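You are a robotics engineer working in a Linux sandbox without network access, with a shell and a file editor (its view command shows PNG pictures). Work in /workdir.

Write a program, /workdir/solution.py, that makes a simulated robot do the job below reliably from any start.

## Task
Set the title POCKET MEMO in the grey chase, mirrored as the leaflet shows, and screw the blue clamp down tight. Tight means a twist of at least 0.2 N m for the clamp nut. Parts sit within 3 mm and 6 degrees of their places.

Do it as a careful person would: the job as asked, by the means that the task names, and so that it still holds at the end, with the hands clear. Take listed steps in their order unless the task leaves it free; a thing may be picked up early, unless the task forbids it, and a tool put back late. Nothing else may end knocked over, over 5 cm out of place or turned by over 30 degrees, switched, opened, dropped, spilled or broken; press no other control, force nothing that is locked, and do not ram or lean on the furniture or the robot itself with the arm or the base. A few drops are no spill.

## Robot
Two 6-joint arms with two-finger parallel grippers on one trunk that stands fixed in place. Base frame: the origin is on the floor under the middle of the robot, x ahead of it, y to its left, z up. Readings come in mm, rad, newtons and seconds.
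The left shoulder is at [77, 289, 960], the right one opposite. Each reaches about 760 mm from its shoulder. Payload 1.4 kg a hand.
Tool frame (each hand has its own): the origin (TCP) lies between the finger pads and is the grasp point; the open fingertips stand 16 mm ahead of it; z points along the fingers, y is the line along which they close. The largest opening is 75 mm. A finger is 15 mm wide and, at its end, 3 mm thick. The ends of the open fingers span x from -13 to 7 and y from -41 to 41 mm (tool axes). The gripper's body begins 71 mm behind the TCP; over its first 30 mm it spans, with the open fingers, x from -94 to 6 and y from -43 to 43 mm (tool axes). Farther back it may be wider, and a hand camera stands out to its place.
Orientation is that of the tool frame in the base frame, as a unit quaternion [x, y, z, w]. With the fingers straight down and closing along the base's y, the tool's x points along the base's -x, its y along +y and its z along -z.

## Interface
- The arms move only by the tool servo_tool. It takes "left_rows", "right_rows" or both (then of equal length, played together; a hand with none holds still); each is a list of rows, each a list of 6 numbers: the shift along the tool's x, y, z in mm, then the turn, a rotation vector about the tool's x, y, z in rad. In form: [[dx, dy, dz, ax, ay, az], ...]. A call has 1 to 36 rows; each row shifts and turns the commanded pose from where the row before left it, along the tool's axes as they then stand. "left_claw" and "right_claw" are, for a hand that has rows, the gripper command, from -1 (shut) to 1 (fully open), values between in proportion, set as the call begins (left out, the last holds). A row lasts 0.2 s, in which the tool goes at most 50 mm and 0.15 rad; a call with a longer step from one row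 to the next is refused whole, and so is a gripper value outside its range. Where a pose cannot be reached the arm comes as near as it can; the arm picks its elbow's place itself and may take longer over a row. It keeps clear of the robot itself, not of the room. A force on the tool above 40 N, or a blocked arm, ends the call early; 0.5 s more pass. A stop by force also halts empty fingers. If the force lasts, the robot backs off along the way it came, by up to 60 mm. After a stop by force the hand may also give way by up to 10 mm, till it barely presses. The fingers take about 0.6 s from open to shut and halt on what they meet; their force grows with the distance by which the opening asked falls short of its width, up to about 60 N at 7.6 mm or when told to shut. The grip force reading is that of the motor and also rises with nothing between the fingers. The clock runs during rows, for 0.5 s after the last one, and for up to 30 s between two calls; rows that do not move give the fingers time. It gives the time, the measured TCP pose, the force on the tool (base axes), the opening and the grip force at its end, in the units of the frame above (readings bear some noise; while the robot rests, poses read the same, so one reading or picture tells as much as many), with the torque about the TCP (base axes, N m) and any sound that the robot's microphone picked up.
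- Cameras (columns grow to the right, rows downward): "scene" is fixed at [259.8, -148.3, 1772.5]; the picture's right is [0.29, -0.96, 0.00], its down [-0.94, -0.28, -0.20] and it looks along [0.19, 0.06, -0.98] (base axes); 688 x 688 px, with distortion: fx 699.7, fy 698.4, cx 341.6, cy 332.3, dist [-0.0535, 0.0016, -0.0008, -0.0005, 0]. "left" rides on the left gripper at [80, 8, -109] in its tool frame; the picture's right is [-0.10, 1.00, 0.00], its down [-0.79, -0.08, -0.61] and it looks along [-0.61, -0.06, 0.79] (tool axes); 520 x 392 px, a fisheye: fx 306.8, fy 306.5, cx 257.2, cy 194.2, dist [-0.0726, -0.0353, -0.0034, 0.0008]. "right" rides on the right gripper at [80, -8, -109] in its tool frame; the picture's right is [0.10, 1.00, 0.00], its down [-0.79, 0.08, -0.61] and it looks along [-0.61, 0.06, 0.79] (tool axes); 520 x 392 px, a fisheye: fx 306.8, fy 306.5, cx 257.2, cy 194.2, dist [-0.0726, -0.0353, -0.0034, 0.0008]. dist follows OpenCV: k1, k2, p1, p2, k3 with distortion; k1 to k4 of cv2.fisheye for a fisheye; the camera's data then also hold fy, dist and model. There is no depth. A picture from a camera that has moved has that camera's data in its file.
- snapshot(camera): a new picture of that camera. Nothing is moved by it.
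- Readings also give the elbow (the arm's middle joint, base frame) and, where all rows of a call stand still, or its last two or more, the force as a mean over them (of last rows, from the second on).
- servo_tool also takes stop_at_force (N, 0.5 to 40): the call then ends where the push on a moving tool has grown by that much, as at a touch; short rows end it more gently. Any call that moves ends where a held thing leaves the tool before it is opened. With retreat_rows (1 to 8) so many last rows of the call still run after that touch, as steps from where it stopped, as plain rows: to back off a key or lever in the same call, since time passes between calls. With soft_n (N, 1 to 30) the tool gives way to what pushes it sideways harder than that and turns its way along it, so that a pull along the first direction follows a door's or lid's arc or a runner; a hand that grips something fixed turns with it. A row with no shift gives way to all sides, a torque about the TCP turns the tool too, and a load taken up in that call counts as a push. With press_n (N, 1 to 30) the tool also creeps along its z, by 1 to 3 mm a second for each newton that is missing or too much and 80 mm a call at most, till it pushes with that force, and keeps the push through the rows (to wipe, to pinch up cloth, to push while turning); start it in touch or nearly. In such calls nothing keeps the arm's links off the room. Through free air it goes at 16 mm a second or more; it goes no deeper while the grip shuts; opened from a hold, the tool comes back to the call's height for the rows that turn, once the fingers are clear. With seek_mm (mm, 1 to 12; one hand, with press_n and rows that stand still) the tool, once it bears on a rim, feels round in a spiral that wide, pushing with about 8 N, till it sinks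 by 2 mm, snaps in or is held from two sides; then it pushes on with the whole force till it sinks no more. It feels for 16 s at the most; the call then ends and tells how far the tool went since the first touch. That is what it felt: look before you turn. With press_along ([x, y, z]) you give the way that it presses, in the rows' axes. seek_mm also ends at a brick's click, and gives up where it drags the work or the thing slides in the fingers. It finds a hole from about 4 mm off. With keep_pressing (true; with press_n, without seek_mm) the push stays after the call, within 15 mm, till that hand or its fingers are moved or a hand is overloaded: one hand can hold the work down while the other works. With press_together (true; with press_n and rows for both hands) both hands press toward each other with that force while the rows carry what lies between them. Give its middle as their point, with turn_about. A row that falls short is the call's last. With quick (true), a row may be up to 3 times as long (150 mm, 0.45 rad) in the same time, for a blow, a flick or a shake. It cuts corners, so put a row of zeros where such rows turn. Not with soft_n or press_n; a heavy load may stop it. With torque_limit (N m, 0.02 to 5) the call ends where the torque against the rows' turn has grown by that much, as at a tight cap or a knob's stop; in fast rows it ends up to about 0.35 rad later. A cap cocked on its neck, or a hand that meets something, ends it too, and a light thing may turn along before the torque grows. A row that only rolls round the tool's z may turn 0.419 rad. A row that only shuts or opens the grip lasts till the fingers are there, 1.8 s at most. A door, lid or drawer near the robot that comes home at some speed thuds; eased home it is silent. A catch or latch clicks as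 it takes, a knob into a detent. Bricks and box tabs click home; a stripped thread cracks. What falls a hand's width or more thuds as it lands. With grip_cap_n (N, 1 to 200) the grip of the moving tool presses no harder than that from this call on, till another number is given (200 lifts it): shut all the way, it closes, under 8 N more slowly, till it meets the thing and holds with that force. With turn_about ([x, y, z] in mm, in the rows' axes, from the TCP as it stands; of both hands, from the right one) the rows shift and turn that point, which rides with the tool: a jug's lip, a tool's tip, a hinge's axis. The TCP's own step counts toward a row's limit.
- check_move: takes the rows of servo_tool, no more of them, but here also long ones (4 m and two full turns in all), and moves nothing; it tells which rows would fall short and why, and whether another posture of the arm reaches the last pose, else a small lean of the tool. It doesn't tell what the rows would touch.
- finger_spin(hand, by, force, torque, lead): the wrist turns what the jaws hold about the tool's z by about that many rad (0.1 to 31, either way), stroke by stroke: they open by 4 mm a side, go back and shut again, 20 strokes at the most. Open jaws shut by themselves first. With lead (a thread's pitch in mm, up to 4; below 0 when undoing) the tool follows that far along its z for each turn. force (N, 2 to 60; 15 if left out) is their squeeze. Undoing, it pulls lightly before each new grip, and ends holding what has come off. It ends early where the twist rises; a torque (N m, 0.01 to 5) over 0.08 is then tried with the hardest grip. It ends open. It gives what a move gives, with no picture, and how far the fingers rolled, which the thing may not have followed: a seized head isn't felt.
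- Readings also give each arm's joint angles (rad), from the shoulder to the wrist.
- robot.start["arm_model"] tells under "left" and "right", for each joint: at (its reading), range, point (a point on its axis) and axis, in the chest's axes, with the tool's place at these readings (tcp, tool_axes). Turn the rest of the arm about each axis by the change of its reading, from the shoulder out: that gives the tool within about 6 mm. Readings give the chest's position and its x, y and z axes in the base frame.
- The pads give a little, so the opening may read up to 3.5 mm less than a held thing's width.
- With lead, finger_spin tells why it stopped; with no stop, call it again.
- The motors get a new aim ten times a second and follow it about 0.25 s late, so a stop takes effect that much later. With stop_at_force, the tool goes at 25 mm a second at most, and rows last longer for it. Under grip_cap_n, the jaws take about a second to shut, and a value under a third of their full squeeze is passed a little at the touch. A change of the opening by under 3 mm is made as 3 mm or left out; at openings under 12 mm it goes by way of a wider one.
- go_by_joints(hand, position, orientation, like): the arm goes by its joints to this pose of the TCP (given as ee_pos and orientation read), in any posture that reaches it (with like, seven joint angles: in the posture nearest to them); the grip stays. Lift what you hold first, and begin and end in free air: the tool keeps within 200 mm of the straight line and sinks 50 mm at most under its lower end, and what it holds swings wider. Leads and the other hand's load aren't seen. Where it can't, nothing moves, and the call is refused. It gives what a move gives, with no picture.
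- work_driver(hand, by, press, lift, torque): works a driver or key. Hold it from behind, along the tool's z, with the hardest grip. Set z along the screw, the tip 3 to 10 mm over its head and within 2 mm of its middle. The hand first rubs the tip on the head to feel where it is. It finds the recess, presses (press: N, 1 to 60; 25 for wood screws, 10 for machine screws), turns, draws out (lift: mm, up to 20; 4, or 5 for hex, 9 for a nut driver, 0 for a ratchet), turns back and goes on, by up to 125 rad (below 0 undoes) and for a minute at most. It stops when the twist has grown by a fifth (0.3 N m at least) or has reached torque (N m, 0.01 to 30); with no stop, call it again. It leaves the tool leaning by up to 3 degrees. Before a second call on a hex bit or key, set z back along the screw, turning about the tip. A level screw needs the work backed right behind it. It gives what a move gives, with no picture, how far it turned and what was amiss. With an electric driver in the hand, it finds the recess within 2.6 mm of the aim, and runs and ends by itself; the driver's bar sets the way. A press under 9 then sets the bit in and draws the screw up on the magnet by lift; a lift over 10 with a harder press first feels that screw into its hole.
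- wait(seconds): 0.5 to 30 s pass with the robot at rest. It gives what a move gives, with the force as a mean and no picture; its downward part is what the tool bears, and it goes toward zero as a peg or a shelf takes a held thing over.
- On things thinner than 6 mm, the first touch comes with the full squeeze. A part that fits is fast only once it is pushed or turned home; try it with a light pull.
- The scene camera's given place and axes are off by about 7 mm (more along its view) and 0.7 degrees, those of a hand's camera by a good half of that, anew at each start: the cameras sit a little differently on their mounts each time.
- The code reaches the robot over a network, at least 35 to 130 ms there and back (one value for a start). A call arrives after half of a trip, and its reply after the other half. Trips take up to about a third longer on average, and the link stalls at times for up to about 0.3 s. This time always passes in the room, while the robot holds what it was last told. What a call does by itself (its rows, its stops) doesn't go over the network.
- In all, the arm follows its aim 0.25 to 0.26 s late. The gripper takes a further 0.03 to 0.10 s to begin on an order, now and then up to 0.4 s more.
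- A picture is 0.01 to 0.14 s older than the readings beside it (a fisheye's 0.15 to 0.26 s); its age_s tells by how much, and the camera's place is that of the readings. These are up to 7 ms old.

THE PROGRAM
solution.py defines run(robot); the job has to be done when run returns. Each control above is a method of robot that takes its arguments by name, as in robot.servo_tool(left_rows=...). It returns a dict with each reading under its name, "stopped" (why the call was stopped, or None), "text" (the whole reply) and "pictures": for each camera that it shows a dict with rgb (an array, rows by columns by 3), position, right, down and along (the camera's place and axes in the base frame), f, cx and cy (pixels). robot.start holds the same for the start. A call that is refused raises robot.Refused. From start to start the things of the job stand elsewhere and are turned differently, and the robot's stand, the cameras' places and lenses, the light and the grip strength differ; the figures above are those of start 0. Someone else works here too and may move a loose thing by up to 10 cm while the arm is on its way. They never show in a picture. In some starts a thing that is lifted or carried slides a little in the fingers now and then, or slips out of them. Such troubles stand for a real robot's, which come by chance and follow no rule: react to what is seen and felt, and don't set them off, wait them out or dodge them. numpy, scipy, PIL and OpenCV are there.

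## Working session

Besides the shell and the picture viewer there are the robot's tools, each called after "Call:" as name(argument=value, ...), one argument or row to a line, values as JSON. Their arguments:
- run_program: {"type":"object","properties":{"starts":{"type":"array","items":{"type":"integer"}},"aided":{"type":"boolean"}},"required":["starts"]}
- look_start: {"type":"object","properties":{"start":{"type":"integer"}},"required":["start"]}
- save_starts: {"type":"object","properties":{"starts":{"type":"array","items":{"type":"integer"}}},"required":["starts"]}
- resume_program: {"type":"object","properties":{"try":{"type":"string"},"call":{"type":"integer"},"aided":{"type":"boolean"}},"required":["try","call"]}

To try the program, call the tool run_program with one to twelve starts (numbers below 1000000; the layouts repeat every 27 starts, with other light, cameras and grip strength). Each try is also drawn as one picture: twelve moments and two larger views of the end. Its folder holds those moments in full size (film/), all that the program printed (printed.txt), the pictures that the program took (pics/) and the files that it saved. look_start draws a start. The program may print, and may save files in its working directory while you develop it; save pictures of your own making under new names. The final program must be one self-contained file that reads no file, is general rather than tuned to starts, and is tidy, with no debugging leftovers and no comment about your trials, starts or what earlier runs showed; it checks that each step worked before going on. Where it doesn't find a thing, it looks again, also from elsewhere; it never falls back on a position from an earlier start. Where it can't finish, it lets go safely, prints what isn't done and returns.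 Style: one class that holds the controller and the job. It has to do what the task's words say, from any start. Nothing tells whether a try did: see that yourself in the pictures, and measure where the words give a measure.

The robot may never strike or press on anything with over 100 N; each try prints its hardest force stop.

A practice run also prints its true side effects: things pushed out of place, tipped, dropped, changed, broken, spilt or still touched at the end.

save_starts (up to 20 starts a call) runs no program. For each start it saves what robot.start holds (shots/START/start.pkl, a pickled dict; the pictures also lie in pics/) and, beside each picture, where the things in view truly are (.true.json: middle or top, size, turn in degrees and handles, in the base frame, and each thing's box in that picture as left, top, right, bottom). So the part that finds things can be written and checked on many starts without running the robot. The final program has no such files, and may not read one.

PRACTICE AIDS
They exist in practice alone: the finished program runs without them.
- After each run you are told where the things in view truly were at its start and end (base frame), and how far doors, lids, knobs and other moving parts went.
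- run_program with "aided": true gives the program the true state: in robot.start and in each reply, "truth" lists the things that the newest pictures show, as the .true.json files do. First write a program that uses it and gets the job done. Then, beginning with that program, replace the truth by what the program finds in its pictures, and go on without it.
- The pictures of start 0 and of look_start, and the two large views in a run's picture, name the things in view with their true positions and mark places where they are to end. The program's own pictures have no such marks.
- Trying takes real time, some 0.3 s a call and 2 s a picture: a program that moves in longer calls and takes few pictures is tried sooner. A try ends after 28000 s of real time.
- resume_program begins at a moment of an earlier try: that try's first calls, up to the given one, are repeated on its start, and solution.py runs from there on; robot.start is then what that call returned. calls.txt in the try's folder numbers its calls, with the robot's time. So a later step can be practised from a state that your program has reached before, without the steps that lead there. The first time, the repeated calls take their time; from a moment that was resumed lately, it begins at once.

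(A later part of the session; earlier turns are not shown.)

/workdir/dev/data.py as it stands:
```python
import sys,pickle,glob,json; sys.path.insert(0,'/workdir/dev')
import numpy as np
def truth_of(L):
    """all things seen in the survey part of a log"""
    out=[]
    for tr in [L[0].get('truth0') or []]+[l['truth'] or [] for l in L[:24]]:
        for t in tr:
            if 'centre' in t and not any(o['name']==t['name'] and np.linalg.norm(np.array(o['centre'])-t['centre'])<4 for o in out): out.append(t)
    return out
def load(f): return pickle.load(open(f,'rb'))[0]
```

```bash
cd /workdir; cat dev/p1.py; cat dev/est.py
```

```text
# ---------------------------------------------------------------- edge models

def inside(boxes, points):
    return ((points[:, None] > boxes[:, 0]) & (points[:, None] < boxes[:, 1])).all(2).any(1)


def creases(boxes, step):
    """Rows of point, direction, two face normals and bright side, along the edges of joined boxes."""
    rows = []
    for low, high in boxes:
        for axis in range(3):
            along, u, v = np.roll(np.eye(3), -axis, 0)
            count = max(2, round((high - low) @ along / step))
            shares = grid((np.arange(count) + .5) / count, [0, 1], [0, 1]).reshape(-1, 3) @ [along, u, v]
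            points = low + shares * (high - low)
            filled = sum(inside(boxes, points + .05 * (i * u + j * v)) for i in (-1, 1) for j in (-1, 1))
            rows += [np.r_[point, along, np.zeros(9)] for point in points[filled % 2 == 1]]
    return rows


def circle(centre, radius, step, top, side):
    """The same for a level circle, whose top and side faces look up or down, out or in."""
    outward = about(Z, np.linspace(0, 2 * pi, round(2 * pi * radius / step), endpoint=False)) @ X
    return [np.r_[centre + radius * out, np.cross(Z, out), top * Z, side * out if side else top * Z, 0, 0, 0]
            for out in outward]


def outline(letter, height):
    """The same for a glyph."""
    image = glyph_image(letter)
    slope = np.stack(np.gradient(cv2.GaussianBlur(image, (0, 0), 4)) + (0 * image,), -1)
    rows = []
    for contour in cv2.findContours(np.uint8(image), cv2.RETR_LIST, cv2.CHAIN_APPROX_NONE)[0]:
        for j, i in contour[::13, 0]:
            inward = slope[i, j] / norm(slope[i, j])
            rows.append(np.r_[i / 10 - 12, j / 10 - 12, height, np.cross(Z, inward), Z, Z, inward])
    return rows


def shape(boxes, rows):
    boxes, rows = np.array(boxes, float), np.array(rows)
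    return Record(boxes=boxes, low=boxes[:, 0].min(0), high=boxes[:, 1].max(0), points=rows[:, :3],
                  along=rows[:, 3:6], faces=rows[:, 6:12].reshape(-1, 2, 3), bright=rows[:, 12:])


def block_shape(width, height, relief, letter=None):
    half = np.array([width, DEPTH - .2, height]) / 2
    body = np.array([[-half, half - relief * Z]])
    model = shape(body, creases(body, 2) + (outline(letter, height / 2) if letter else []))
    model.high = half
    return model


RAIL, WALL, SLOT, STUD = 11.9, 71.4, 15.8, np.array([-56.5, 0, 17])    # in the chase's frame, from its floor
CHASE = np.array([[[-83, -35.9, -11.9], [83, 35.9, 0]], [[WALL, -34.4, 0], [82, 34.4, RAIL]],
                  [[-20.5, 25.3, 0], [WALL, 34.4, RAIL]], [[-20.5, -34.4, 0], [WALL, -25.3, RAIL]],
                  [[-3.4, -6.35, 0], [WALL, 6.35, RAIL]]])
CLAMP = np.array([[[20, -24, -10], [32, 24, 10]], [[-32, -13.9, -10], [20, 13.9, -5.3]]])
HOLE = np.array([-18., 0, -5.3])
NUT_RADIUS, NUT_HEIGHT = 12.75, 13.


def nut_shape():
    halves = np.array([[12, 4, 0], [9, 9, 0], [4, 12, 0]]) + Z * NUT_HEIGHT / 2
    return shape(np.stack([-halves, halves], 1),
                 [row for up in (1, -1) for radius, step, side in ((NUT_RADIUS, 2, 1), (3.1, 1.5, 0))
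                  for row in circle(up * Z * NUT_HEIGHT / 2, radius, step, up, side)])


def fingers_shape():
    """The outline of the open fingers as their camera sees it."""
    lines = (((6.5, 2, 15), (6.5, 7, -13), Y, 14), ((6.5, 7, -13), (6.5, 20.3, -45), Y, 12),
             ((6.5, .2, 16), (-8, .2, 16), -Y, 4), ((-8, .2, 16), (-40, .2, -30), -Y, 14),
             ((6.5, .3, 13.8), (6.5, 1.5, 13.8), Z, 2))
    rows = [np.r_[point + 37.5 * Y, np.subtract(end, start) / norm(np.subtract(end, start)), np.zeros(6), bright]
            * np.tile((1, side, 1), 5) for side in (1, -1) for start, end, bright, count in lines
            for point in np.linspace(start, end, count + 2)[1:-1]]
    return shape([np.zeros((2, 3))], rows)


SHAPES = {letter: block_shape(WIDTH[letter], TYPE_HEIGHT, 1.9, letter) for letter in GLYPHS}
SHAPES.update(spacer=block_shape(WIDTH['spacer'], 20, 0), block=block_shape(13, TYPE_HEIGHT, 1.9), nut=nut_shape(),
              chase=shape(CHASE, creases(CHASE, 3)), fingers=fingers_shape(),
              clamp=shape(CLAMP, creases(CLAMP, 2.5) + circle(HOLE, 3.3, 1.5, 1, 0)))


def blocked(boxes, eye, points):
    """Whether the boxes hide the points from the eye."""
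    rays = (points - eye)[:, None] + 1e-9
    near, far = (boxes[:, 0] + .2 - eye) / rays, (boxes[:, 1] - .2 - eye) / rays
    enter, leave = np.minimum(near, far).max(2), np.maximum(near, far).min(2)
    return ((enter < leave) & (enter < 1) & (leave > 0)).any(1)


def edges_in_view(view, kind, pose, others=()):
    """Which edge points of a part show, their pixels, the edges' normals there and their bright side."""
    model = SHAPES[kind]
    eye = carry(inv(pose), view.pose[:3, 3])
    shown = (model.faces * (eye - model.points)[:, None]).sum(2).max(1) >= 0
    shown &= ~blocked(model.boxes, eye, model.points)
    for other in others:
        T = inv(other.pose) @ pose
        shown &= ~blocked(SHAPES[other.kind].boxes, carry(T, eye), carry(T, model.points))
    pixels, ahead, lighter = project(view, model.points + .1 * np.stack([0 * model.along, model.along, model.bright]), pose)
    length = norm(ahead - pixels, axis=1)
    shown &= clear(view, pixels) & (length > .03)
    normals = (ahead - pixels)[shown, ::-1] * (-1, 1) / length[shown, None]
    return shown, pixels[shown], normals, np.sign(((lighter - pixels)[shown] * normals).sum(1))


def edge_field(view):
    """Edge strength, with the doubled direction of the gradient as its phase."""
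    if view.field is None:
        smooth = cv2.GaussianBlur(view.tone, (0, 0), .7)
        gradient = (cv2.Sobel(smooth, cv2.CV_32F, 1, 0) + 1j * cv2.Sobel(smooth, cv2.CV_32F, 0, 1)) / 8
        doubled = (gradient ** 2).sum(2)
        field = doubled / (abs(doubled) + 50) * view.free
        field = np.float32(np.dstack([field.real, field.imag]))
        view.field = field - cv2.GaussianBlur(field, (0, 0), 4)
    return view.field


def sweep(views, kind, pose, turns, shifts, others=(), every=1):
    """Edge support for a part turned about the vertical and shifted: its sum, and the points that count."""
    total, count = np.zeros((2, len(turns), len(shifts)))
    for view in views:
        for i, turn in enumerate(turns):
            turned = nudged(pose, np.r_[0, 0, 0, 0, 0, turn])
            shown, pixels, normals, _ = edges_in_view(view, kind, turned, others)
            if shown.sum() < 8:
                continue
            points = carry(turned, SHAPES[kind].points[shown][::every])
            pixels, normals = pixels[::every], normals[::every]
            slopes = project(view, points + np.eye(3)[:, None]) - pixels
            found = sample(edge_field(view), pixels + np.tensordot(shifts, slopes, 1), cv2.BORDER_CONSTANT)
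            phase = np.stack([normals[:, 0] ** 2 - normals[:, 1] ** 2, 2 * normals.prod(1)], 1)
            total[i] += found.reshape(len(shifts), -1) @ np.float32(phase.ravel())
            count[i] += len(pixels)
    return total, count


def nearest_edges(view, pixels, normals, bright, reach):
    """Offsets along the normals to the likeliest edge, and its steepness."""
    steps = span(reach + 1, .5)
    places = pixels[:, None] + normals[:, None] * steps[:, None]
    profile = sum(sample(view.tone, places + (normals[:, None, ::-1] * (side, -side))) for side in (-1, 0, 1)) / 3
    change = profile[:, 2:] - profile[:, :-2]
    slope = np.where(bright[:, None] == 0, norm(change, axis=2), np.maximum(change.sum(2) * bright[:, None], 0) / 1.7)
    before, at, after = slope[:, :-2], slope[:, 1:-1], slope[:, 2:]
    merit = np.sqrt(at) * ((at >= before) & (at >= after)) * np.exp(-(steps[2:-2] / reach) ** 2)
    best = np.arange(len(pixels)), merit.argmax(1)
    vertex = (before - after)[best] / np.minimum((before - 2 * at + after)[best], -1e-6) / 4
    return steps[2:-2][best[1]] + np.clip(vertex, -.5, .5), at[best] * (merit[best] > 0)


def misfit(mark, pose):
    """How far the marked edges lie from the part at this pose, and how that changes with a nudge."""
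    points = carry(pose, mark.points)
    pixels = project(mark.view, points + np.array([0 * X, X, Y, Z])[:, None] * .1)
    push = ((pixels[1:] - pixels[0]) * mark.normals).sum(2).T / .1
    return ((mark.pixels - pixels[0]) * mark.normals).sum(1), np.hstack([push, np.cross(points - pose[:3, 3], push)])


def refine(views, kind, guess, spread, others=(), reaches=(3, 2, 2, 1.5)):
    """Fits a part's edges in the views; spread holds the likely nudges of the guess as its columns."""
    amounts, pose, marks = np.zeros(spread.shape[1]), guess, []
    for reach in reaches:
        marks = []
        for view in views:
            shown, pixels, normals, bright = edges_in_view(view, kind, pose, others)
            if shown.sum() >= 12:
                offsets, slope = nearest_edges(view, pixels, normals, bright, reach)
                marks.append(Record(view=view, shown=shown, points=SHAPES[kind].points[shown], normals=normals,
                                    pixels=pixels + normals * offsets[:, None], strength=slope ** 2 / (slope ** 2 + 30)))
        if not marks:
            return Record(kind=kind, pose=guess, marks=[], score=0, count=0)
        linear, start = [misfit(mark, pose) for mark in marks], amounts
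        for _ in range(4):
            matrix, vector = np.eye(len(amounts)), 0
            for mark, (gap, change) in zip(marks, linear):
                change = change @ spread
                mark.weights = mark.strength / (1 + ((gap - change @ (amounts - start)) / (.45 * reach)) ** 2) ** 2
                weighted = change.T * mark.weights * min(.7, 50 / (mark.weights.sum() + 1e-9))
                matrix, vector = matrix + weighted @ change, vector + weighted @ (gap + change @ start)
            amounts = np.linalg.solve(matrix, vector)
        pose = nudged(guess, spread @ amounts)
    weights = np.concatenate([mark.weights for mark in marks])
    return Record(kind=kind, pose=pose, marks=marks, score=weights.mean(), count=len(weights))


def loose(across, height, tilt, turn):
    """The spread of a pose: mm across and in height, degrees of tilt and of turn."""
    return np.diag([across, across, height, *radians([tilt, tilt, turn])])


# ---------------------------------------------------------------- the hands' true places

# Likely size of an arm's errors: six joint zeros, two wrist flexes, the shoulder's place and lean.
ERRORS = np.array([.003, .003, .003, .04, .025, .03, .009, .005, 2, 2, 2, .003, .003])


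def true_tool(hand, q, play, errors):
    """Where the tool is at these readings; play is the part of each joint's travel that was lost."""
    R = forward(hand, q)[:3, :3]
    wrist = about(Z, q[0]) @ about(Y, q[1:4].sum() - pi)
    weight = np.cross(Z, R @ (TCP - (35, 0, 90))) @ wrist
    pitch = (weight[1] + WRIST * np.sin(q[1:4].sum())) / 150
    shoulder = (np.sin(q[1]) + np.sin(q[1] + q[2] - ELBOW_BEND) + pitch / 2) / 2
    q = q - play + (0, .011 * shoulder, .0034, 0, 0, 0) + errors[..., :6]
    q[..., 3:5] += (errors[..., 6:8] + (.024, .012)) * (pitch, weight[0] / 80)
    q[..., 0] -= .26 * errors[..., 4]    # the readings are zeroed at the fingertips, so wrist errors come offset
    place = SHOULDER[hand] + errors[..., 8:11] + 238 * errors[..., 3:4] * X - Z
    lean = rot((errors[..., 11:] - (0, .013)) @ np.eye(3)[:2])
    return frame(lean, place) @ shifted(forward(hand, q), -SHOULDER[hand])
from data import *
import time
exec(open('/workdir/dev/p0.py').read()+open('/workdir/dev/p1.py').read())
np.set_printoptions(precision=2,suppress=True,linewidth=200)
def mkview(l,mount=None):
    p=l['pic'];h=l['cam']
    v=Record(rgb=p['rgb'],dist=p['dist'],focal=np.array([p['f'],p['fy']]),centre=np.array([p['cx'],p['cy']]),hand=h,field=None)
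    v.pose=frame(Rotation.from_matrix(np.array([p['right'],p['down'],p['along']]).T).as_matrix(),p['position'])
    tool=frame(Rotation.from_quat(l['last'][h+'_orientation']).as_matrix(),l['last'][h+'_ee_pos'])
    v.free=free_pixels(v,tool,l['last'][h+'_grip_width'],8);v.tool=tool;v.read=v.pose
    v.tone=cv2.GaussianBlur(np.float32((v.rgb/130)**1.3*100),(0,0),.5)
    return v
def fit_mount(vs,mount):
    v=Record(**vars(vs[0]));v.rgb=np.percentile([x.rgb for x in vs],70,axis=0);v.tone=cv2.GaussianBlur(np.float32((v.rgb/130)**1.3*100),(0,0),.5)
    v.free=np.ones(v.rgb.shape[:2],np.float32);v.field=None;v.pose=mount
    sh=grid(span(11,.7),span(11,.7),span(10,2)).reshape(-1,3)@v.pose[:3,:3].T;s,c=sweep([v],'fingers',np.eye(4),[0],sh)
    f=refine([v],'fingers',shifted(np.eye(4),sh[s.argmax()]),loose(4,4,.4,.4));assert f.score>.7
    return inv(f.pose)@mount
def views_of(L):
    V=[mkview(l) for l in L];M={}
    for h in SIDE:
        Ts=np.array([inv(v.tool)@v.pose for v in V if v.hand==h])
        M[h]=nudged(Ts[0],np.median(between(Ts[0],Ts),0))
    for h in SIDE:
        vs=[v for v in V if v.hand==h];m=fit_mount([v for v in V[:24] if v.hand==h],M[h]);q=None;play=np.zeros(6)
        for v in vs:
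            v.mount=m;v.q=inverse(h,v.read@inv(M[h]))
            if q is not None: play=np.clip(play+v.q-q,-PLAY,PLAY)
            v.play=play;q=v.q;v.free=free_pixels(v,v.pose@inv(m),75,3)
    return V
def adjust(V,things,marks,rounds=6,E=ERRORS,SL=SLACK,init=None):
    n=len(E);iv={id(v):2*n+6*len(things)+6*i for i,v in enumerate(V)};it={id(t):2*n+6*i for i,t in enumerate(things)}
    sig=np.r_[E,E,np.concatenate([np.diag(t.spread) for t in things]),np.tile(SL,len(V))];x=np.zeros(len(sig)) if init is None else init
    for r in range(rounds+1):
        for t in things: t.pose=nudged(t.prior,x[it[id(t)]:][:6])
        for v in V:
            e=x[n*(v.hand=='right'):][:n].copy();sl=x[iv[id(v)]:][:6]
            Ts=true_tool(v.hand,v.q,v.play-sl-np.vstack([np.zeros((n+1,6)),1e-4*np.eye(6)]),e+np.vstack([np.zeros(n),1e-4*np.eye(n),np.zeros((6,n))]))@v.mount;v.pose=Ts[0];v.J=between(Ts[0],Ts[1:]).T/1e-4
        if r==rounds: break
        H=np.diag(sig**-2.);b=-x/sig**2;cost=0
        for m in marks:
            v=m.view;gap,ch=misfit(m,m.thing.pose);lever=m.thing.pose[:3,3]-v.pose[:3,3]
            G=-np.vstack([v.J[:3]+np.cross(v.J[3:].T,lever).T,v.J[3:]]);G=np.hstack([G[:,:n],np.eye(6),G[:,n:]])
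            idx=np.r_[n*(v.hand=='right')+np.arange(n),it[id(m.thing)]+np.arange(6),iv[id(v)]+np.arange(6)]
            w=m.weights*min(.7,50/m.weights.sum());m.rms=np.sqrt((w*gap**2).sum()/w.sum())
            s=max(1,30*.5**r) if init is None else 1;w=w/(s*s+m.rms**2)
            H[np.ix_(idx,idx)]+=G.T@(ch.T*w)@ch@G;b[idx]+=G.T@(ch.T@(w*gap))
        x=x+np.linalg.solve(H,b)
    return x,np.linalg.inv(H)
def kind_of(t):
    n=t['name']
    return n[7].upper() if n.startswith('letter') else {'type spacer':'spacer','type chase':'chase','line clamp':'clamp','clamp nut':'nut'}.get(n)
def truth_things(L):
    out=[]
    for t in truth_of(L):
        k=kind_of(t)
        if k is None or t['tilt']>3: continue
        m=SHAPES[k];p=np.r_[t['centre'][:2],round((t['foot_top_z'][0]-740)/8)*8+740-m.low[2]]
        out.append(Record(kind=k,prior=frame(about(Z,radians(t['yaw'])),p),spread=loose(.35,.1,.1,.4 if k!='nut' else 1e-3)));out[-1].pose=out[-1].prior
    return out
def glyph_mark(d,t):
    P=np.array([[4,0,0],[-4,0,0],[0,4,0],[0,-4,0]]*2,float)*(d.kind!='O');N=np.repeat(np.eye(2),4,0)
    return Record(view=d.view,thing=t,points=P+Z*11.5,pixels=project(d.view,P,d.pose),normals=N,weights=np.ones(8))
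def calibrate_truth(L,nv=24):
    V=views_of(L);things=truth_things(L);marks=[]
    for v in V[:24]:
        for d in read_letters(v,767):
            c=[t for t in things if t.kind==d.kind and norm(t.pose[:2,3]-d.pose[:2,3])<40 and (d.kind=='O' or abs(between(t.pose,d.pose)[5])<.3)]
            if len(c)==1 and d.score>.75: marks.append(glyph_mark(d,c[0]))
    V=V[:nv];x,C=adjust(V,things,marks,8)
    for rep in range(2):
        marks=[]
        for v in V:
            for t in things:
                if norm(t.pose[:3,3]-v.pose[:3,3])>330: continue
                oth=[o for o in things if o is not t and norm(o.pose[:3,3]-t.pose[:3,3])<110]
                sh=grid(span(3,1),span(3,1),[0]).reshape(-1,3);s,c=sweep([v],t.kind,t.pose,[0],sh,oth)
                if c.max()<.3*len(SHAPES[t.kind].points): continue
                f=refine([v],t.kind,shifted(t.pose,sh[s.argmax()]),loose(2,1.5,.7,2),oth)
                if f.score>.45: m=f.marks[0];m.thing=t;m.fit=f;marks.append(m)
        x,C=adjust(V,things,marks,3,init=x)
    return V,things,marks,x,C
if __name__=='__main__':
    out=[]
    for f in sorted(glob.glob('/workdir/runs/009*/log.pkl')+glob.glob('/workdir/runs/010*/log.pkl')):
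        t0=time.time();L=load(f);V,things,marks,x,C=calibrate_truth(L,200);n=len(ERRORS)
        sl=x[2*n+6*len(things):].reshape(-1,6)
        print(f[-11:-8],len(marks),'rms %.2f'%np.median([m.rms for m in marks]),'slack',(sl.std(0)*1e3).round(1),'%.0fs'%(time.time()-t0))
        for e in x[:2*n].reshape(2,n): '-v' in sys.argv and print('    ',(e/ERRORS).round(1))
        for v in V: v.field=None
        out.append((f,V,things,marks,x))
        pickle.dump(out.pop(),open(f.replace('log.pkl','cal.pkl'),'wb'))
```

```bash
cd /workdir; cat dev/data.py dev/survey_exp.py dev/kin2.py dev/vis.py; cat solution.py
```

```text
import sys,pickle,glob,json; sys.path.insert(0,'/workdir/dev')
import numpy as np
def truth_of(L):
    """all things seen in the survey part of a log"""
    out=[]
    for tr in [L[0].get('truth0') or []]+[l['truth'] or [] for l in L[:24]]:
        for t in tr:
            if 'centre' in t and not any(o['name']==t['name'] and np.linalg.norm(np.array(o['centre'])-t['centre'])<4 for o in out): out.append(t)
    return out
def load(f): return pickle.load(open(f,'rb'))[0]
import sys; sys.path.insert(0,'/workdir/dev')
from kin2 import *
ROWS=[(270,880,-10),(380,880,-5),(450,860,5),(520,860,15),(570,860,25)]
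def pose(c,h,az,r,z,pit,roll=0):
    K=c.k[h];a=-K.sg*D(az)
    return K.ik(tool([60+r*np.cos(a),K.B[1]+r*np.sin(a),z],a-K.sg*D(roll),D(pit)))
def both(c,Q):
    for n in range(2,34):
        R={}
        for h,q in Q.items():
            Ts=[c.k[h].fk(c.qc[h]+(q-c.qc[h])*i/n) for i in range(n+1)];E=[inv(a)@b for a,b in zip(Ts,Ts[1:])]
            R[h+'_rows']=[np.r_[e[:3,3],logr(e[:3,:3])].tolist() for e in E]+[[0]*6]*2
        A=np.array(list(R.values()))
        if np.linalg.norm(A[...,:3],axis=2).max()<40 and np.linalg.norm(A[...,3:],axis=2).max()<.14: break
    c.call('servo_tool',**R);c.qc.update(Q)
def run(robot):
    c=C(robot);K=c.k
    outer=[(-8,)+r for r in ROWS[::-1]]+[(0,400,860,0,-85)];inner=[(40,)+ROWS[0],(38,)+ROWS[1],(35,)+ROWS[2],(32,)+ROWS[3],(27,)+ROWS[4],(20,480,850,0,85)]
    seq={'left':outer+inner,'right':inner+outer}
    for i in range(12):
        Q={h:pose(c,h,*seq[h][i]) for h in K}
        for h in K: assert K[h].ok(Q[h]),(h,i,Q[h])
        both(c,Q)
        for h in K: c.snap(h,'survey')
    c.LOG[0]['truth0']=robot.start.get('truth')
    c.save()
import numpy as np, cv2, pickle
from scipy.spatial.transform import Rotation as Rot
from vis import rv,logr,T_,ap,inv
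D=np.radians
FL=np.diag([-1.,1,-1])
def Rx(a): c,s=np.cos(a),np.sin(a); return np.array([[1,0,0],[0,c,-s],[0,s,c]])
def Ry(a): c,s=np.cos(a),np.sin(a); return np.array([[c,0,s],[0,1,0],[-s,0,c]])
def Rz(a): c,s=np.cos(a),np.sin(a); return np.array([[c,-s,0],[s,c,0],[0,0,1]])
def tool(p,yaw,pitch=0,roll=0): return T_(Rz(yaw)@Ry(-pitch)@Rx(roll)@FL,p)
LO=np.array([-2.5,-1.53,.27,-1.53,-1.53,-2.055]);HI=np.array([2.5,2.05,3.05,1.53,1.53,2.055])
class Kin:
    def __init__(s,h): s.sg=1 if h=='left' else -1; s.B=np.array([60,300.*s.sg,960])
    def fk(s,q):
        a,q2,q4,q5,b,c=q;f=q2+q4-.2401;t=q2+q4+q5
        r=20+264*np.sin(q2)+252.24*np.sin(f)+74*np.sin(t);z=264*np.cos(q2)+252.24*np.cos(f)+74*np.cos(t)
        R=Rz(a)@Ry(t-np.pi)@Rx(b)@Rz(c)@FL
        return T_(R,s.B+[r*np.cos(a),r*np.sin(a),z]+R@[44,0,166.25])
    def ik(s,T):
        R=T[:3,:3];P=T[:3,3]-R@[44,0,166.25]-s.B;a=np.arctan2(P[1],P[0]);M=Rz(-a)@R@FL
        b=-np.arcsin(np.clip(M[1,2],-1,1));t=np.pi+np.arctan2(M[0,2],M[2,2]);c=np.arctan2(M[1,0],M[1,1])
        r=np.hypot(P[0],P[1])-20-74*np.sin(t);z=P[2]-74*np.cos(t)
        k=(r*r+z*z-264**2-252.24**2)/(2*264*252.24)
        e=np.arccos(np.clip(k,-1,1));q2=np.arctan2(r,z)-np.arctan2(252.24*np.sin(e),264+252.24*np.cos(e))
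        q4=e+.2401 if k<1 else .2401-(k-1)
        return np.array([a,q2,q4,t-q2-q4,b,c])
    def ok(s,q,m=0): return bool(np.all(q>LO+m)&np.all(q<HI-m))
    def read(s,j): return np.array([-s.sg*j[0],j[1],j[3],j[4],s.sg*(j[5]-np.pi/2),s.sg*j[6]])
FR=np.array([6,22,16,10,8,10])*1e-3
class C:
    def __init__(s,robot):
        s.r=robot; s.last=robot.start; s.LOG=[]; s.MOV=[]
        s.k={h:Kin(h) for h in('left','right')}; s.qc={h:s.q(h) for h in s.k}
    def T(s,h): return T_(Rot.from_quat(s.last[h+'_orientation']).as_matrix(),s.last[h+'_ee_pos'])
    def q(s,h): return s.k[h].ik(s.T(h))
    def az(s,h,p): d=np.array(p[:2])-s.k[h].B[:2]; return np.arctan2(d[1],d[0])
    def call(s,name,**k):
        r=getattr(s.r,name)(**k)
        if r.get('stopped'): print(name,'STOPPED',r['stopped'])
        if 'left_ee_pos' in r: s.last=r
        return r
    def note(s,h,tag):
        s.MOV.append(dict(h=h,tag=tag,qc=s.qc[h].copy(),q=s.q(h),T=s.T(h),F=s.last[h+'_wrist_force'],M=s.last[h+'_torque'],t=s.last['clock'],w=s.last[h+'_grip_width'],g=s.last[h+'_grasp_force']))
    def goj(s,h,T,tag='goj'):
        r=s.call('go_by_joints',hand=h,position=T[:3,3].tolist(),orientation=Rot.from_matrix(T[:3,:3]).as_quat().tolist())
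        s.qc[h]=s.k[h].ik(T); s.note(h,tag); return r
    def play(s,h,qs,tag='',claw=None,**k):
        rows=[];T=s.k[h].fk(s.qc[h])
        for q in qs:
            assert s.k[h].ok(q),q
            Tn=s.k[h].fk(q);E=inv(T)@Tn;rows.append(np.r_[E[:3,3],logr(E[:3,:3])].tolist());T=Tn
        if claw is not None: k[h+'_claw']=claw/37.5-1
        r=s.call('servo_tool',**{h+'_rows':rows},**k); s.qc[h]=np.array(qs[-1]); s.note(h,tag); return r
    def jmove(s,h,q,rest=1,step=35,**k):
        q0=s.qc[h];K=s.k[h]
        for n in range(1,36):
            qs=[q0+(q-q0)*i/n for i in range(n+1)];Ts=[K.fk(x) for x in qs];E=[inv(a)@b for a,b in zip(Ts,Ts[1:])]
            if max(np.linalg.norm(e[:3,3]) for e in E)<step and max(np.linalg.norm(logr(e[:3,:3])) for e in E)<.14: break
        return s.play(h,(qs[1:]+[q]*rest)[:36],**k)
    def line(s,h,T,step=10,rest=2,**k):
        K=s.k[h];T0=s.T(h);w=logr(T0[:3,:3].T@T[:3,:3]);d=T[:3,3]-T0[:3,3]
        n=int(max(1,np.ceil(np.linalg.norm(d)/step),np.ceil(np.linalg.norm(w)/.1)))
        Q=np.array([K.ik(T_(T0[:3,:3]@rv(w*i/n),T0[:3,3]+d*i/n)) for i in range(n+1)])
        off=s.qc[h]-Q[0];qs=[]
        for i in range(n):
            dq=Q[i+1]-Q[i];off=np.where(abs(dq)>3e-4,np.sign(dq)*FR,off)
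            if i==0: qs.append(Q[0]+off)
            qs.append(Q[i+1]+off)
        return s.play(h,qs+[qs[-1]]*rest,**k)
    def settle(s,h,T,n=6,tol=.4,tag='settle'):
        K=s.k[h];qt=K.ik(T);tq=tol/np.array([400,400,400,240,170,60])
        for i in range(n):
            q=s.q(h);e=qt-q;off=s.qc[h]-q;go=abs(e)>tq
            if np.linalg.norm(s.T(h)[:3,3]-T[:3,3])<tol and abs(e).max()<.01: break
            sg=np.sign(e);new=np.where(go,qt+sg*np.maximum(sg*off,.6*FR),s.qc[h])
            s.play(h,[new]*3,tag=tag)
        s.MOV[-1]['target']=T
        return i
    def wait(s,h,t=.5,tag='wait'):
        s.call('wait',seconds=t); s.note(h,tag)
    def snap(s,cam,tag=''):
        r=s.call('snapshot',camera=cam)
        d=dict(truth=r.get('truth'),pic=dict(r['pictures'][cam]),cam=cam,tag=tag,last={k:v for k,v in s.last.items() if k!='pictures'},qc={h:q.copy() for h,q in s.qc.items()})
        s.LOG.append(d); return r
    def save(s): pickle.dump((s.LOG,s.MOV),open('log.pkl','wb'))
import numpy as np, cv2
from scipy.spatial.transform import Rotation as Rot
from scipy.ndimage import map_coordinates
def rv(v): return cv2.Rodrigues(np.asarray(v,float))[0]
def logr(R): return Rot.from_matrix(R).as_rotvec()
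def T_(R=None,p=(0,0,0)):
    T=np.eye(4); 
    if R is not None: T[:3,:3]=R
    T[:3,3]=p; return T
def ap(T,P): return np.asarray(P)@T[:3,:3].T+T[:3,3]
inv=np.linalg.inv
class View:
    def __init__(s,pic):
        s.rgb=pic['rgb']; s.f=np.array([pic['f'],pic['fy']]); s.c=np.array([pic['cx'],pic['cy']]); s.k=np.array(pic['dist']); s.fish=pic['model']=='fisheye'
        R=Rot.from_matrix(np.array([pic['right'],pic['down'],pic['along']]).T).as_matrix()
        s.T=T_(R,pic['position']); s.h,s.w=s.rgb.shape[:2]
        s.img=cv2.GaussianBlur((s.rgb.astype(np.float32)/130)**1.4/1.4,(0,0),.5)
    def proj(s,P):
        x,y,z=P[...,0],P[...,1],P[...,2]
        if s.fish:
            r=np.hypot(x,y)+1e-9; t=np.minimum(np.arctan2(r,z),1.3); t2=t*t; k=s.k
            d=t*(1+t2*(k[0]+t2*(k[1]+t2*(k[2]+t2*k[3]))))/r
            return np.stack([x*d,y*d],-1)*s.f+s.c
        x=x/z;y=y/z;r2=x*x+y*y;k=s.k;g=1+r2*(k[0]+r2*(k[1]+r2*k[4]))
        return np.stack([x*g+2*k[2]*x*y+k[3]*(r2+2*x*x),y*g+k[2]*(r2+2*y*y)+2*k[3]*x*y],-1)*s.f+s.c
    def rays(s,uv):
        m=(np.asarray(uv,float)-s.c)/s.f; r=np.linalg.norm(m,axis=-1,keepdims=True)+1e-9
        t=np.linspace(0,1.3,400);k=s.k;t2=t*t
        td=t*(1+t2*(k[0]+t2*(k[1]+t2*(k[2]+t2*k[3]))))
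        th=np.interp(r,td,t)
        return np.concatenate([m/r*np.sin(th),np.cos(th)],-1)
    def sample(s,img,uv):
        sh=uv.shape[:-1]; m=uv.reshape(-1,sh[-1],2).astype(np.float32)
        o=cv2.remap(img,m,None,cv2.INTER_LINEAR,borderMode=cv2.BORDER_REPLICATE)
        return o.reshape(sh+img.shape[2:])
def inside(B,P): return ((P[:,None]>B[:,0])&(P[:,None]<B[:,1])).all(2).any(1)
def edges(B,step,idx=None):
    """points on creases of union of boxes: returns idx (box,axis,s1,s2,t)"""
    I=[]
    for b,(lo,hi) in enumerate(B):
        for a in range(3):
            n=max(1,int(round((hi[a]-lo[a])/step)))
            for s1 in (0,1):
                for s2 in (0,1):
                    for t in (np.arange(n)+.5)/n:
                        w=np.zeros(3);w[a]=t;w[(a+1)%3]=s1;w[(a+2)%3]=s2
                        I.append((b,a,*w))
    I=np.array(I);P,D=epts(B,I)
    e=np.eye(3);a=I[:,1].astype(int);u=e[(a+1)%3]*.05;v=e[(a+2)%3]*.05
    n=sum(inside(B,P+i*u+j*v).astype(int) for i in(-1,1) for j in (-1,1))
    return I[(n==1)|(n==3)],n[(n==1)|(n==3)]
def epts(B,I):
    b=I[:,0].astype(int);return B[b,0]+(B[b,1]-B[b,0])*I[:,2:],np.eye(3)[I[:,1].astype(int)]
def hidden(B,eye,P,m=.15):
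    d=(P-eye)[:,None]; d=np.where(abs(d)<1e-9,1e-9,d)
    t0=(B[:,0]+m-eye)/d;t1=(B[:,1]-m-eye)/d
    a=np.minimum(t0,t1).max(2);b=np.maximum(t0,t1).min(2)
    return ((a<b)&(a<1)&(b>0)).any(1)
def search(v,uv,nrm,rng,ds=.5):
    s=np.arange(-rng-1,rng+1+ds/2,ds);tan=nrm[:,::-1]*[1,-1]
    pr=sum(v.sample(v.img,uv[:,None]+nrm[:,None]*s[:,None]+tan[:,None]*t) for t in(-1.5,0,1.5))/3
    g=np.linalg.norm(pr[:,2:]-pr[:,:-2],axis=2)/(2*ds);s=s[1:-1]
    pk=(g[:,1:-1]>=g[:,:-2])&(g[:,1:-1]>=g[:,2:])
    sc=np.where(pk,np.sqrt(g[:,1:-1])*np.exp(-.5*(s[1:-1]/(.7*rng))**2),0)
    j=sc.argmax(1)+1;i=np.arange(len(j));a,b,c=g[i,j-1],g[i,j],g[i,j+1]
    off=s[j]+ds*np.clip(.5*(a-c)/np.minimum(a-2*b+c,-1e-9),-1,1)
    return off,np.where(sc.max(1)>0,b,0)
def normals(v,Pc,Dc):
    uv=v.proj(Pc);t=v.proj(Pc+.1*Dc)-uv;L=np.linalg.norm(t,axis=1,keepdims=True)+1e-9;t/=L
    return uv,t[:,::-1]*[-1,1],L[:,0]*10
def inimg(v,uv,m=4): return (uv[:,0]>m)&(uv[:,1]>m)&(uv[:,0]<v.w-m)&(uv[:,1]<v.h-m)&(np.linalg.norm(uv-v.c,axis=1)<280)
def big(im,k): return cv2.resize(np.ascontiguousarray(im[:,:,::-1]),None,fx=k,fy=k,interpolation=cv2.INTER_CUBIC)
def dots(im,uv,k,col=(0,0,255),r=1):
    for p in uv: cv2.circle(im,tuple(int(x) for x in np.round(((p+.5)*k-.5)*16)),r*16,col,-1,cv2.LINE_AA,4)
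import sys; sys.path.insert(0,'/workdir/dev')
from survey_exp import *
import survey_exp
def run(robot):
    c=C(robot);K=c.k
    outer=[(-8,)+r for r in ROWS[::-1]]+[(0,400,860,0,-85)];inner=[(40,)+ROWS[0],(38,)+ROWS[1],(35,)+ROWS[2],(32,)+ROWS[3],(27,)+ROWS[4],(20,480,850,0,85)]
    seq={'left':outer+inner,'right':inner+outer}
    for i in range(12):
        both(c,{h:pose(c,h,*seq[h][i]) for h in K})
        for h in K: c.snap(h,'survey')
    c.LOG[0]['truth0']=tr=robot.start.get('truth')
    rng=np.random.default_rng(0)
    for h in K:
        both(c,{g:pose(c,g,-20,300,900,0) for g in K})
        for t in tr:
            P=np.array(t['centre'])
            if (P[1]>0)!=(h=='left') or not any(w in t['name'] for w in('letter','spacer','clamp','chase')): continue
            az=c.az(h,P);n=0
            if 'chase' in t['name']: P=P-56*np.array([np.cos(D(t['yaw'])),np.sin(D(t['yaw'])),0])
            for dy,pit,off in ((-100,0,50),(-50,15,15),(0,0,60),(50,10,25),(100,20,10),(0,25,15),(30,35,10),(-30,35,10),(0,40,0)):
                T=tool([P[0],P[1],800],az+D(dy),D(pit));T[:2,3]+=off*np.array([np.cos(az+D(dy)),np.sin(az+D(dy))])
                q=K[h].ik(T)
                if not K[h].ok(q,.03) or n>=5 or T[0,3]>650 or abs(T[1,3])>330: continue
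                if n==0: both(c,{h:K[h].ik(T_(T[:3,:3],T[:3,3]+[0,0,8]))})
                both(c,{h:q});c.snap(h,t['name']);n+=1
    c.save()
```

View /workdir/start0/pics/000_scene.png

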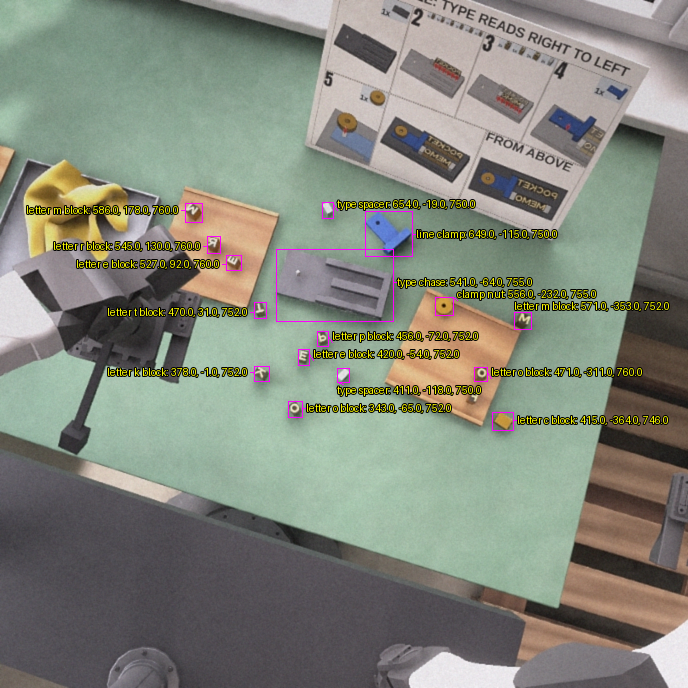

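```bash
cd /workdir; ls -t v | head -30; ls runs; ls runs/010_start138 | head; python3 - <<'E'
import sys; sys.path.insert(0,'dev')
from data import *
L=load('runs/009_start108/log.pkl')
for t in truth_of(L): print({k:v for k,v in t.items() if k not in('box',)})
print(L[0]['pic'].keys(), L[0]['last'].keys())
E
```

```text
a.png
c.png
b.png
m2.png
m1.png
m0.png
003_start0
004_start11
004_start38
005_start38
006_start38
007_start38
008_start38
009_start108
009_start111
009_start113
009_start115
009_start118
009_start120
009_start123
009_start125
009_start130
009_start132
009_start133
009_start134
010_start138
010_start142
010_start159
cal.pkl
calls.txt
film
film.png
log.pkl
pics
printed.txt
solution.py
{'name': 'type chase', 'centre': [541.0, -64.0, 755.0], 'size': [166.0, 72.0, 30.0], 'yaw': -88.0, 'tilt': 0, 'foot_top_z': [740.0, 770.0]}
{'name': 'letter p block', 'centre': [456.0, -72.0, 752.0], 'size': [12.0, 17.0, 23.0], 'yaw': 122.0, 'tilt': 0, 'foot_top_z': [740.0, 763.0]}
{'name': 'letter o block', 'centre': [471.0, -311.0, 760.0], 'size': [14.0, 17.0, 23.0], 'yaw': -76.0, 'tilt': 0, 'foot_top_z': [748.0, 771.0]}
{'name': 'letter c block', 'centre': [415.0, -364.0, 746.0], 'size': [13.0, 17.0, 23.0], 'yaw': -179.0, 'tilt': 90, 'foot_top_z': [740.0, 753.0]}
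{'name': 'letter k block', 'centre': [378.0, -1.0, 752.0], 'size': [13.0, 17.0, 23.0], 'yaw': -11.0, 'tilt': 0, 'foot_top_z': [740.0, 763.0]}
{'name': 'letter e block', 'centre': [420.0, -54.0, 752.0], 'size': [12.0, 17.0, 23.0], 'yaw': 92.0, 'tilt': 0, 'foot_top_z': [740.0, 763.0]}
{'name': 'letter t block', 'centre': [470.0, 31.0, 752.0], 'size': [12.0, 17.0, 23.0], 'yaw': 121.0, 'tilt': 0, 'foot_top_z': [740.0, 763.0]}
{'name': 'type spacer', 'centre': [654.0, -19.0, 750.0], 'size': [9.0, 17.0, 20.0], 'yaw': -44.0, 'tilt': 0, 'foot_top_z': [740.0, 760.0]}
{'name': 'letter m block', 'centre': [586.0, 178.0, 760.0], 'size': [16.0, 17.0, 23.0], 'yaw': 72.0, 'tilt': 0, 'foot_top_z': [748.0, 771.0]}
{'name': 'letter e block', 'centre': [527.0, 92.0, 760.0], 'size': [12.0, 17.0, 23.0], 'yaw': 169.0, 'tilt': 0, 'foot_top_z': [748.0, 771.0]}
{'name': 'letter m block', 'centre': [571.0, -353.0, 752.0], 'size': [16.0, 17.0, 23.0], 'yaw': -98.0, 'tilt': 0, 'foot_top_z': [740.0, 763.0]}
{'name': 'letter o block', 'centre': [343.0, -65.0, 752.0], 'size': [14.0, 17.0, 23.0], 'yaw': 138.0, 'tilt': 0, 'foot_top_z': [740.0, 763.0]}
{'name': 'type spacer', 'centre': [411.0, -118.0, 750.0], 'size': [9.0, 17.0, 20.0], 'yaw': -115.0, 'tilt': 0, 'foot_top_z': [740.0, 760.0]}
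{'name': 'line clamp', 'centre': [649.0, -115.0, 750.0], 'size': [64.0, 48.0, 20.0], 'yaw': -121.0, 'tilt': 0, 'foot_top_z': [740.0, 760.0]}
{'name': 'clamp nut', 'centre': [556.0, -232.0, 755.0], 'size': [26.0, 26.0, 13.0], 'yaw': 81.0, 'tilt': 3, 'foot_top_z': [748.0, 762.0]}
{'name': 'letter r block', 'centre': [545.0, 130.0, 760.0], 'size': [13.0, 17.0, 23.0], 'yaw': -90.0, 'tilt': 0, 'foot_top_z': [748.0, 771.0]}
{'name': 'paste cloth', 'centre': [500.0, 353.0, 760.0], 'corners': [[422.0, 259.0, 745.0], [592.0, 305.0, 767.0], [562.0, 429.0, 759.0], [393.0, 371.0, 759.0]], 'top_z': 788.0, 'own_corners': [[434.0, 374.0, 745.0], [422.0, 259.0, 745.0], [529.0, 269.0, 746.0], [577.0, 389.0, 747.0]], 'lies_open': 0.4}
{'name': 'drip tray', 'centre': [495.0, 351.0, 749.0], 'size': [226.0, 200.0, 18.0], 'yaw': -90.0, 'tilt': 0, 'foot_top_z': [740.0, 758.0]}
{'name': 'eraser', 'centre': [320.0, 483.0, 754.0], 'size': [40.0, 30.0, 28.0], 'yaw': -90.0, 'tilt': 0, 'foot_top_z': [740.0, 768.0]}
{'name': 'type board', 'centre': [488.0, -268.0, 746.0], 'size': [156.0, 160.0, 12.0], 'yaw': -98.0, 'tilt': 0, 'foot_top_z': [740.0, 752.0]}
{'name': 'letter f block', 'centre': [434.0, -309.0, 760.0], 'size': [11.0, 17.0, 23.0], 'yaw': -98.0, 'tilt': 0, 'foot_top_z': [748.0, 771.0]}
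dict_keys(['position', 'right', 'down', 'along', 'f', 'cx', 'cy', 'fy', 'dist', 'model', 'age_s', 'rgb']) dict_keys(['stopped', 'text', 'clock', 'left_ee_pos', 'left_orientation', 'left_wrist_force', 'left_mean force', 'left_torque', 'left_grip_width', 'left_grasp_force', 'left_joint angles', 'left_elbow', 'right_ee_pos', 'right_orientation', 'right_wrist_force', 'right_mean force', 'right_torque', 'right_grip_width', 'right_grasp_force', 'right_joint angles', 'right_elbow', "left joints allow a turn about the tool's z of", "right joints allow a turn about the tool's z of", 'chest position', 'chest axes', 'truth'])
```

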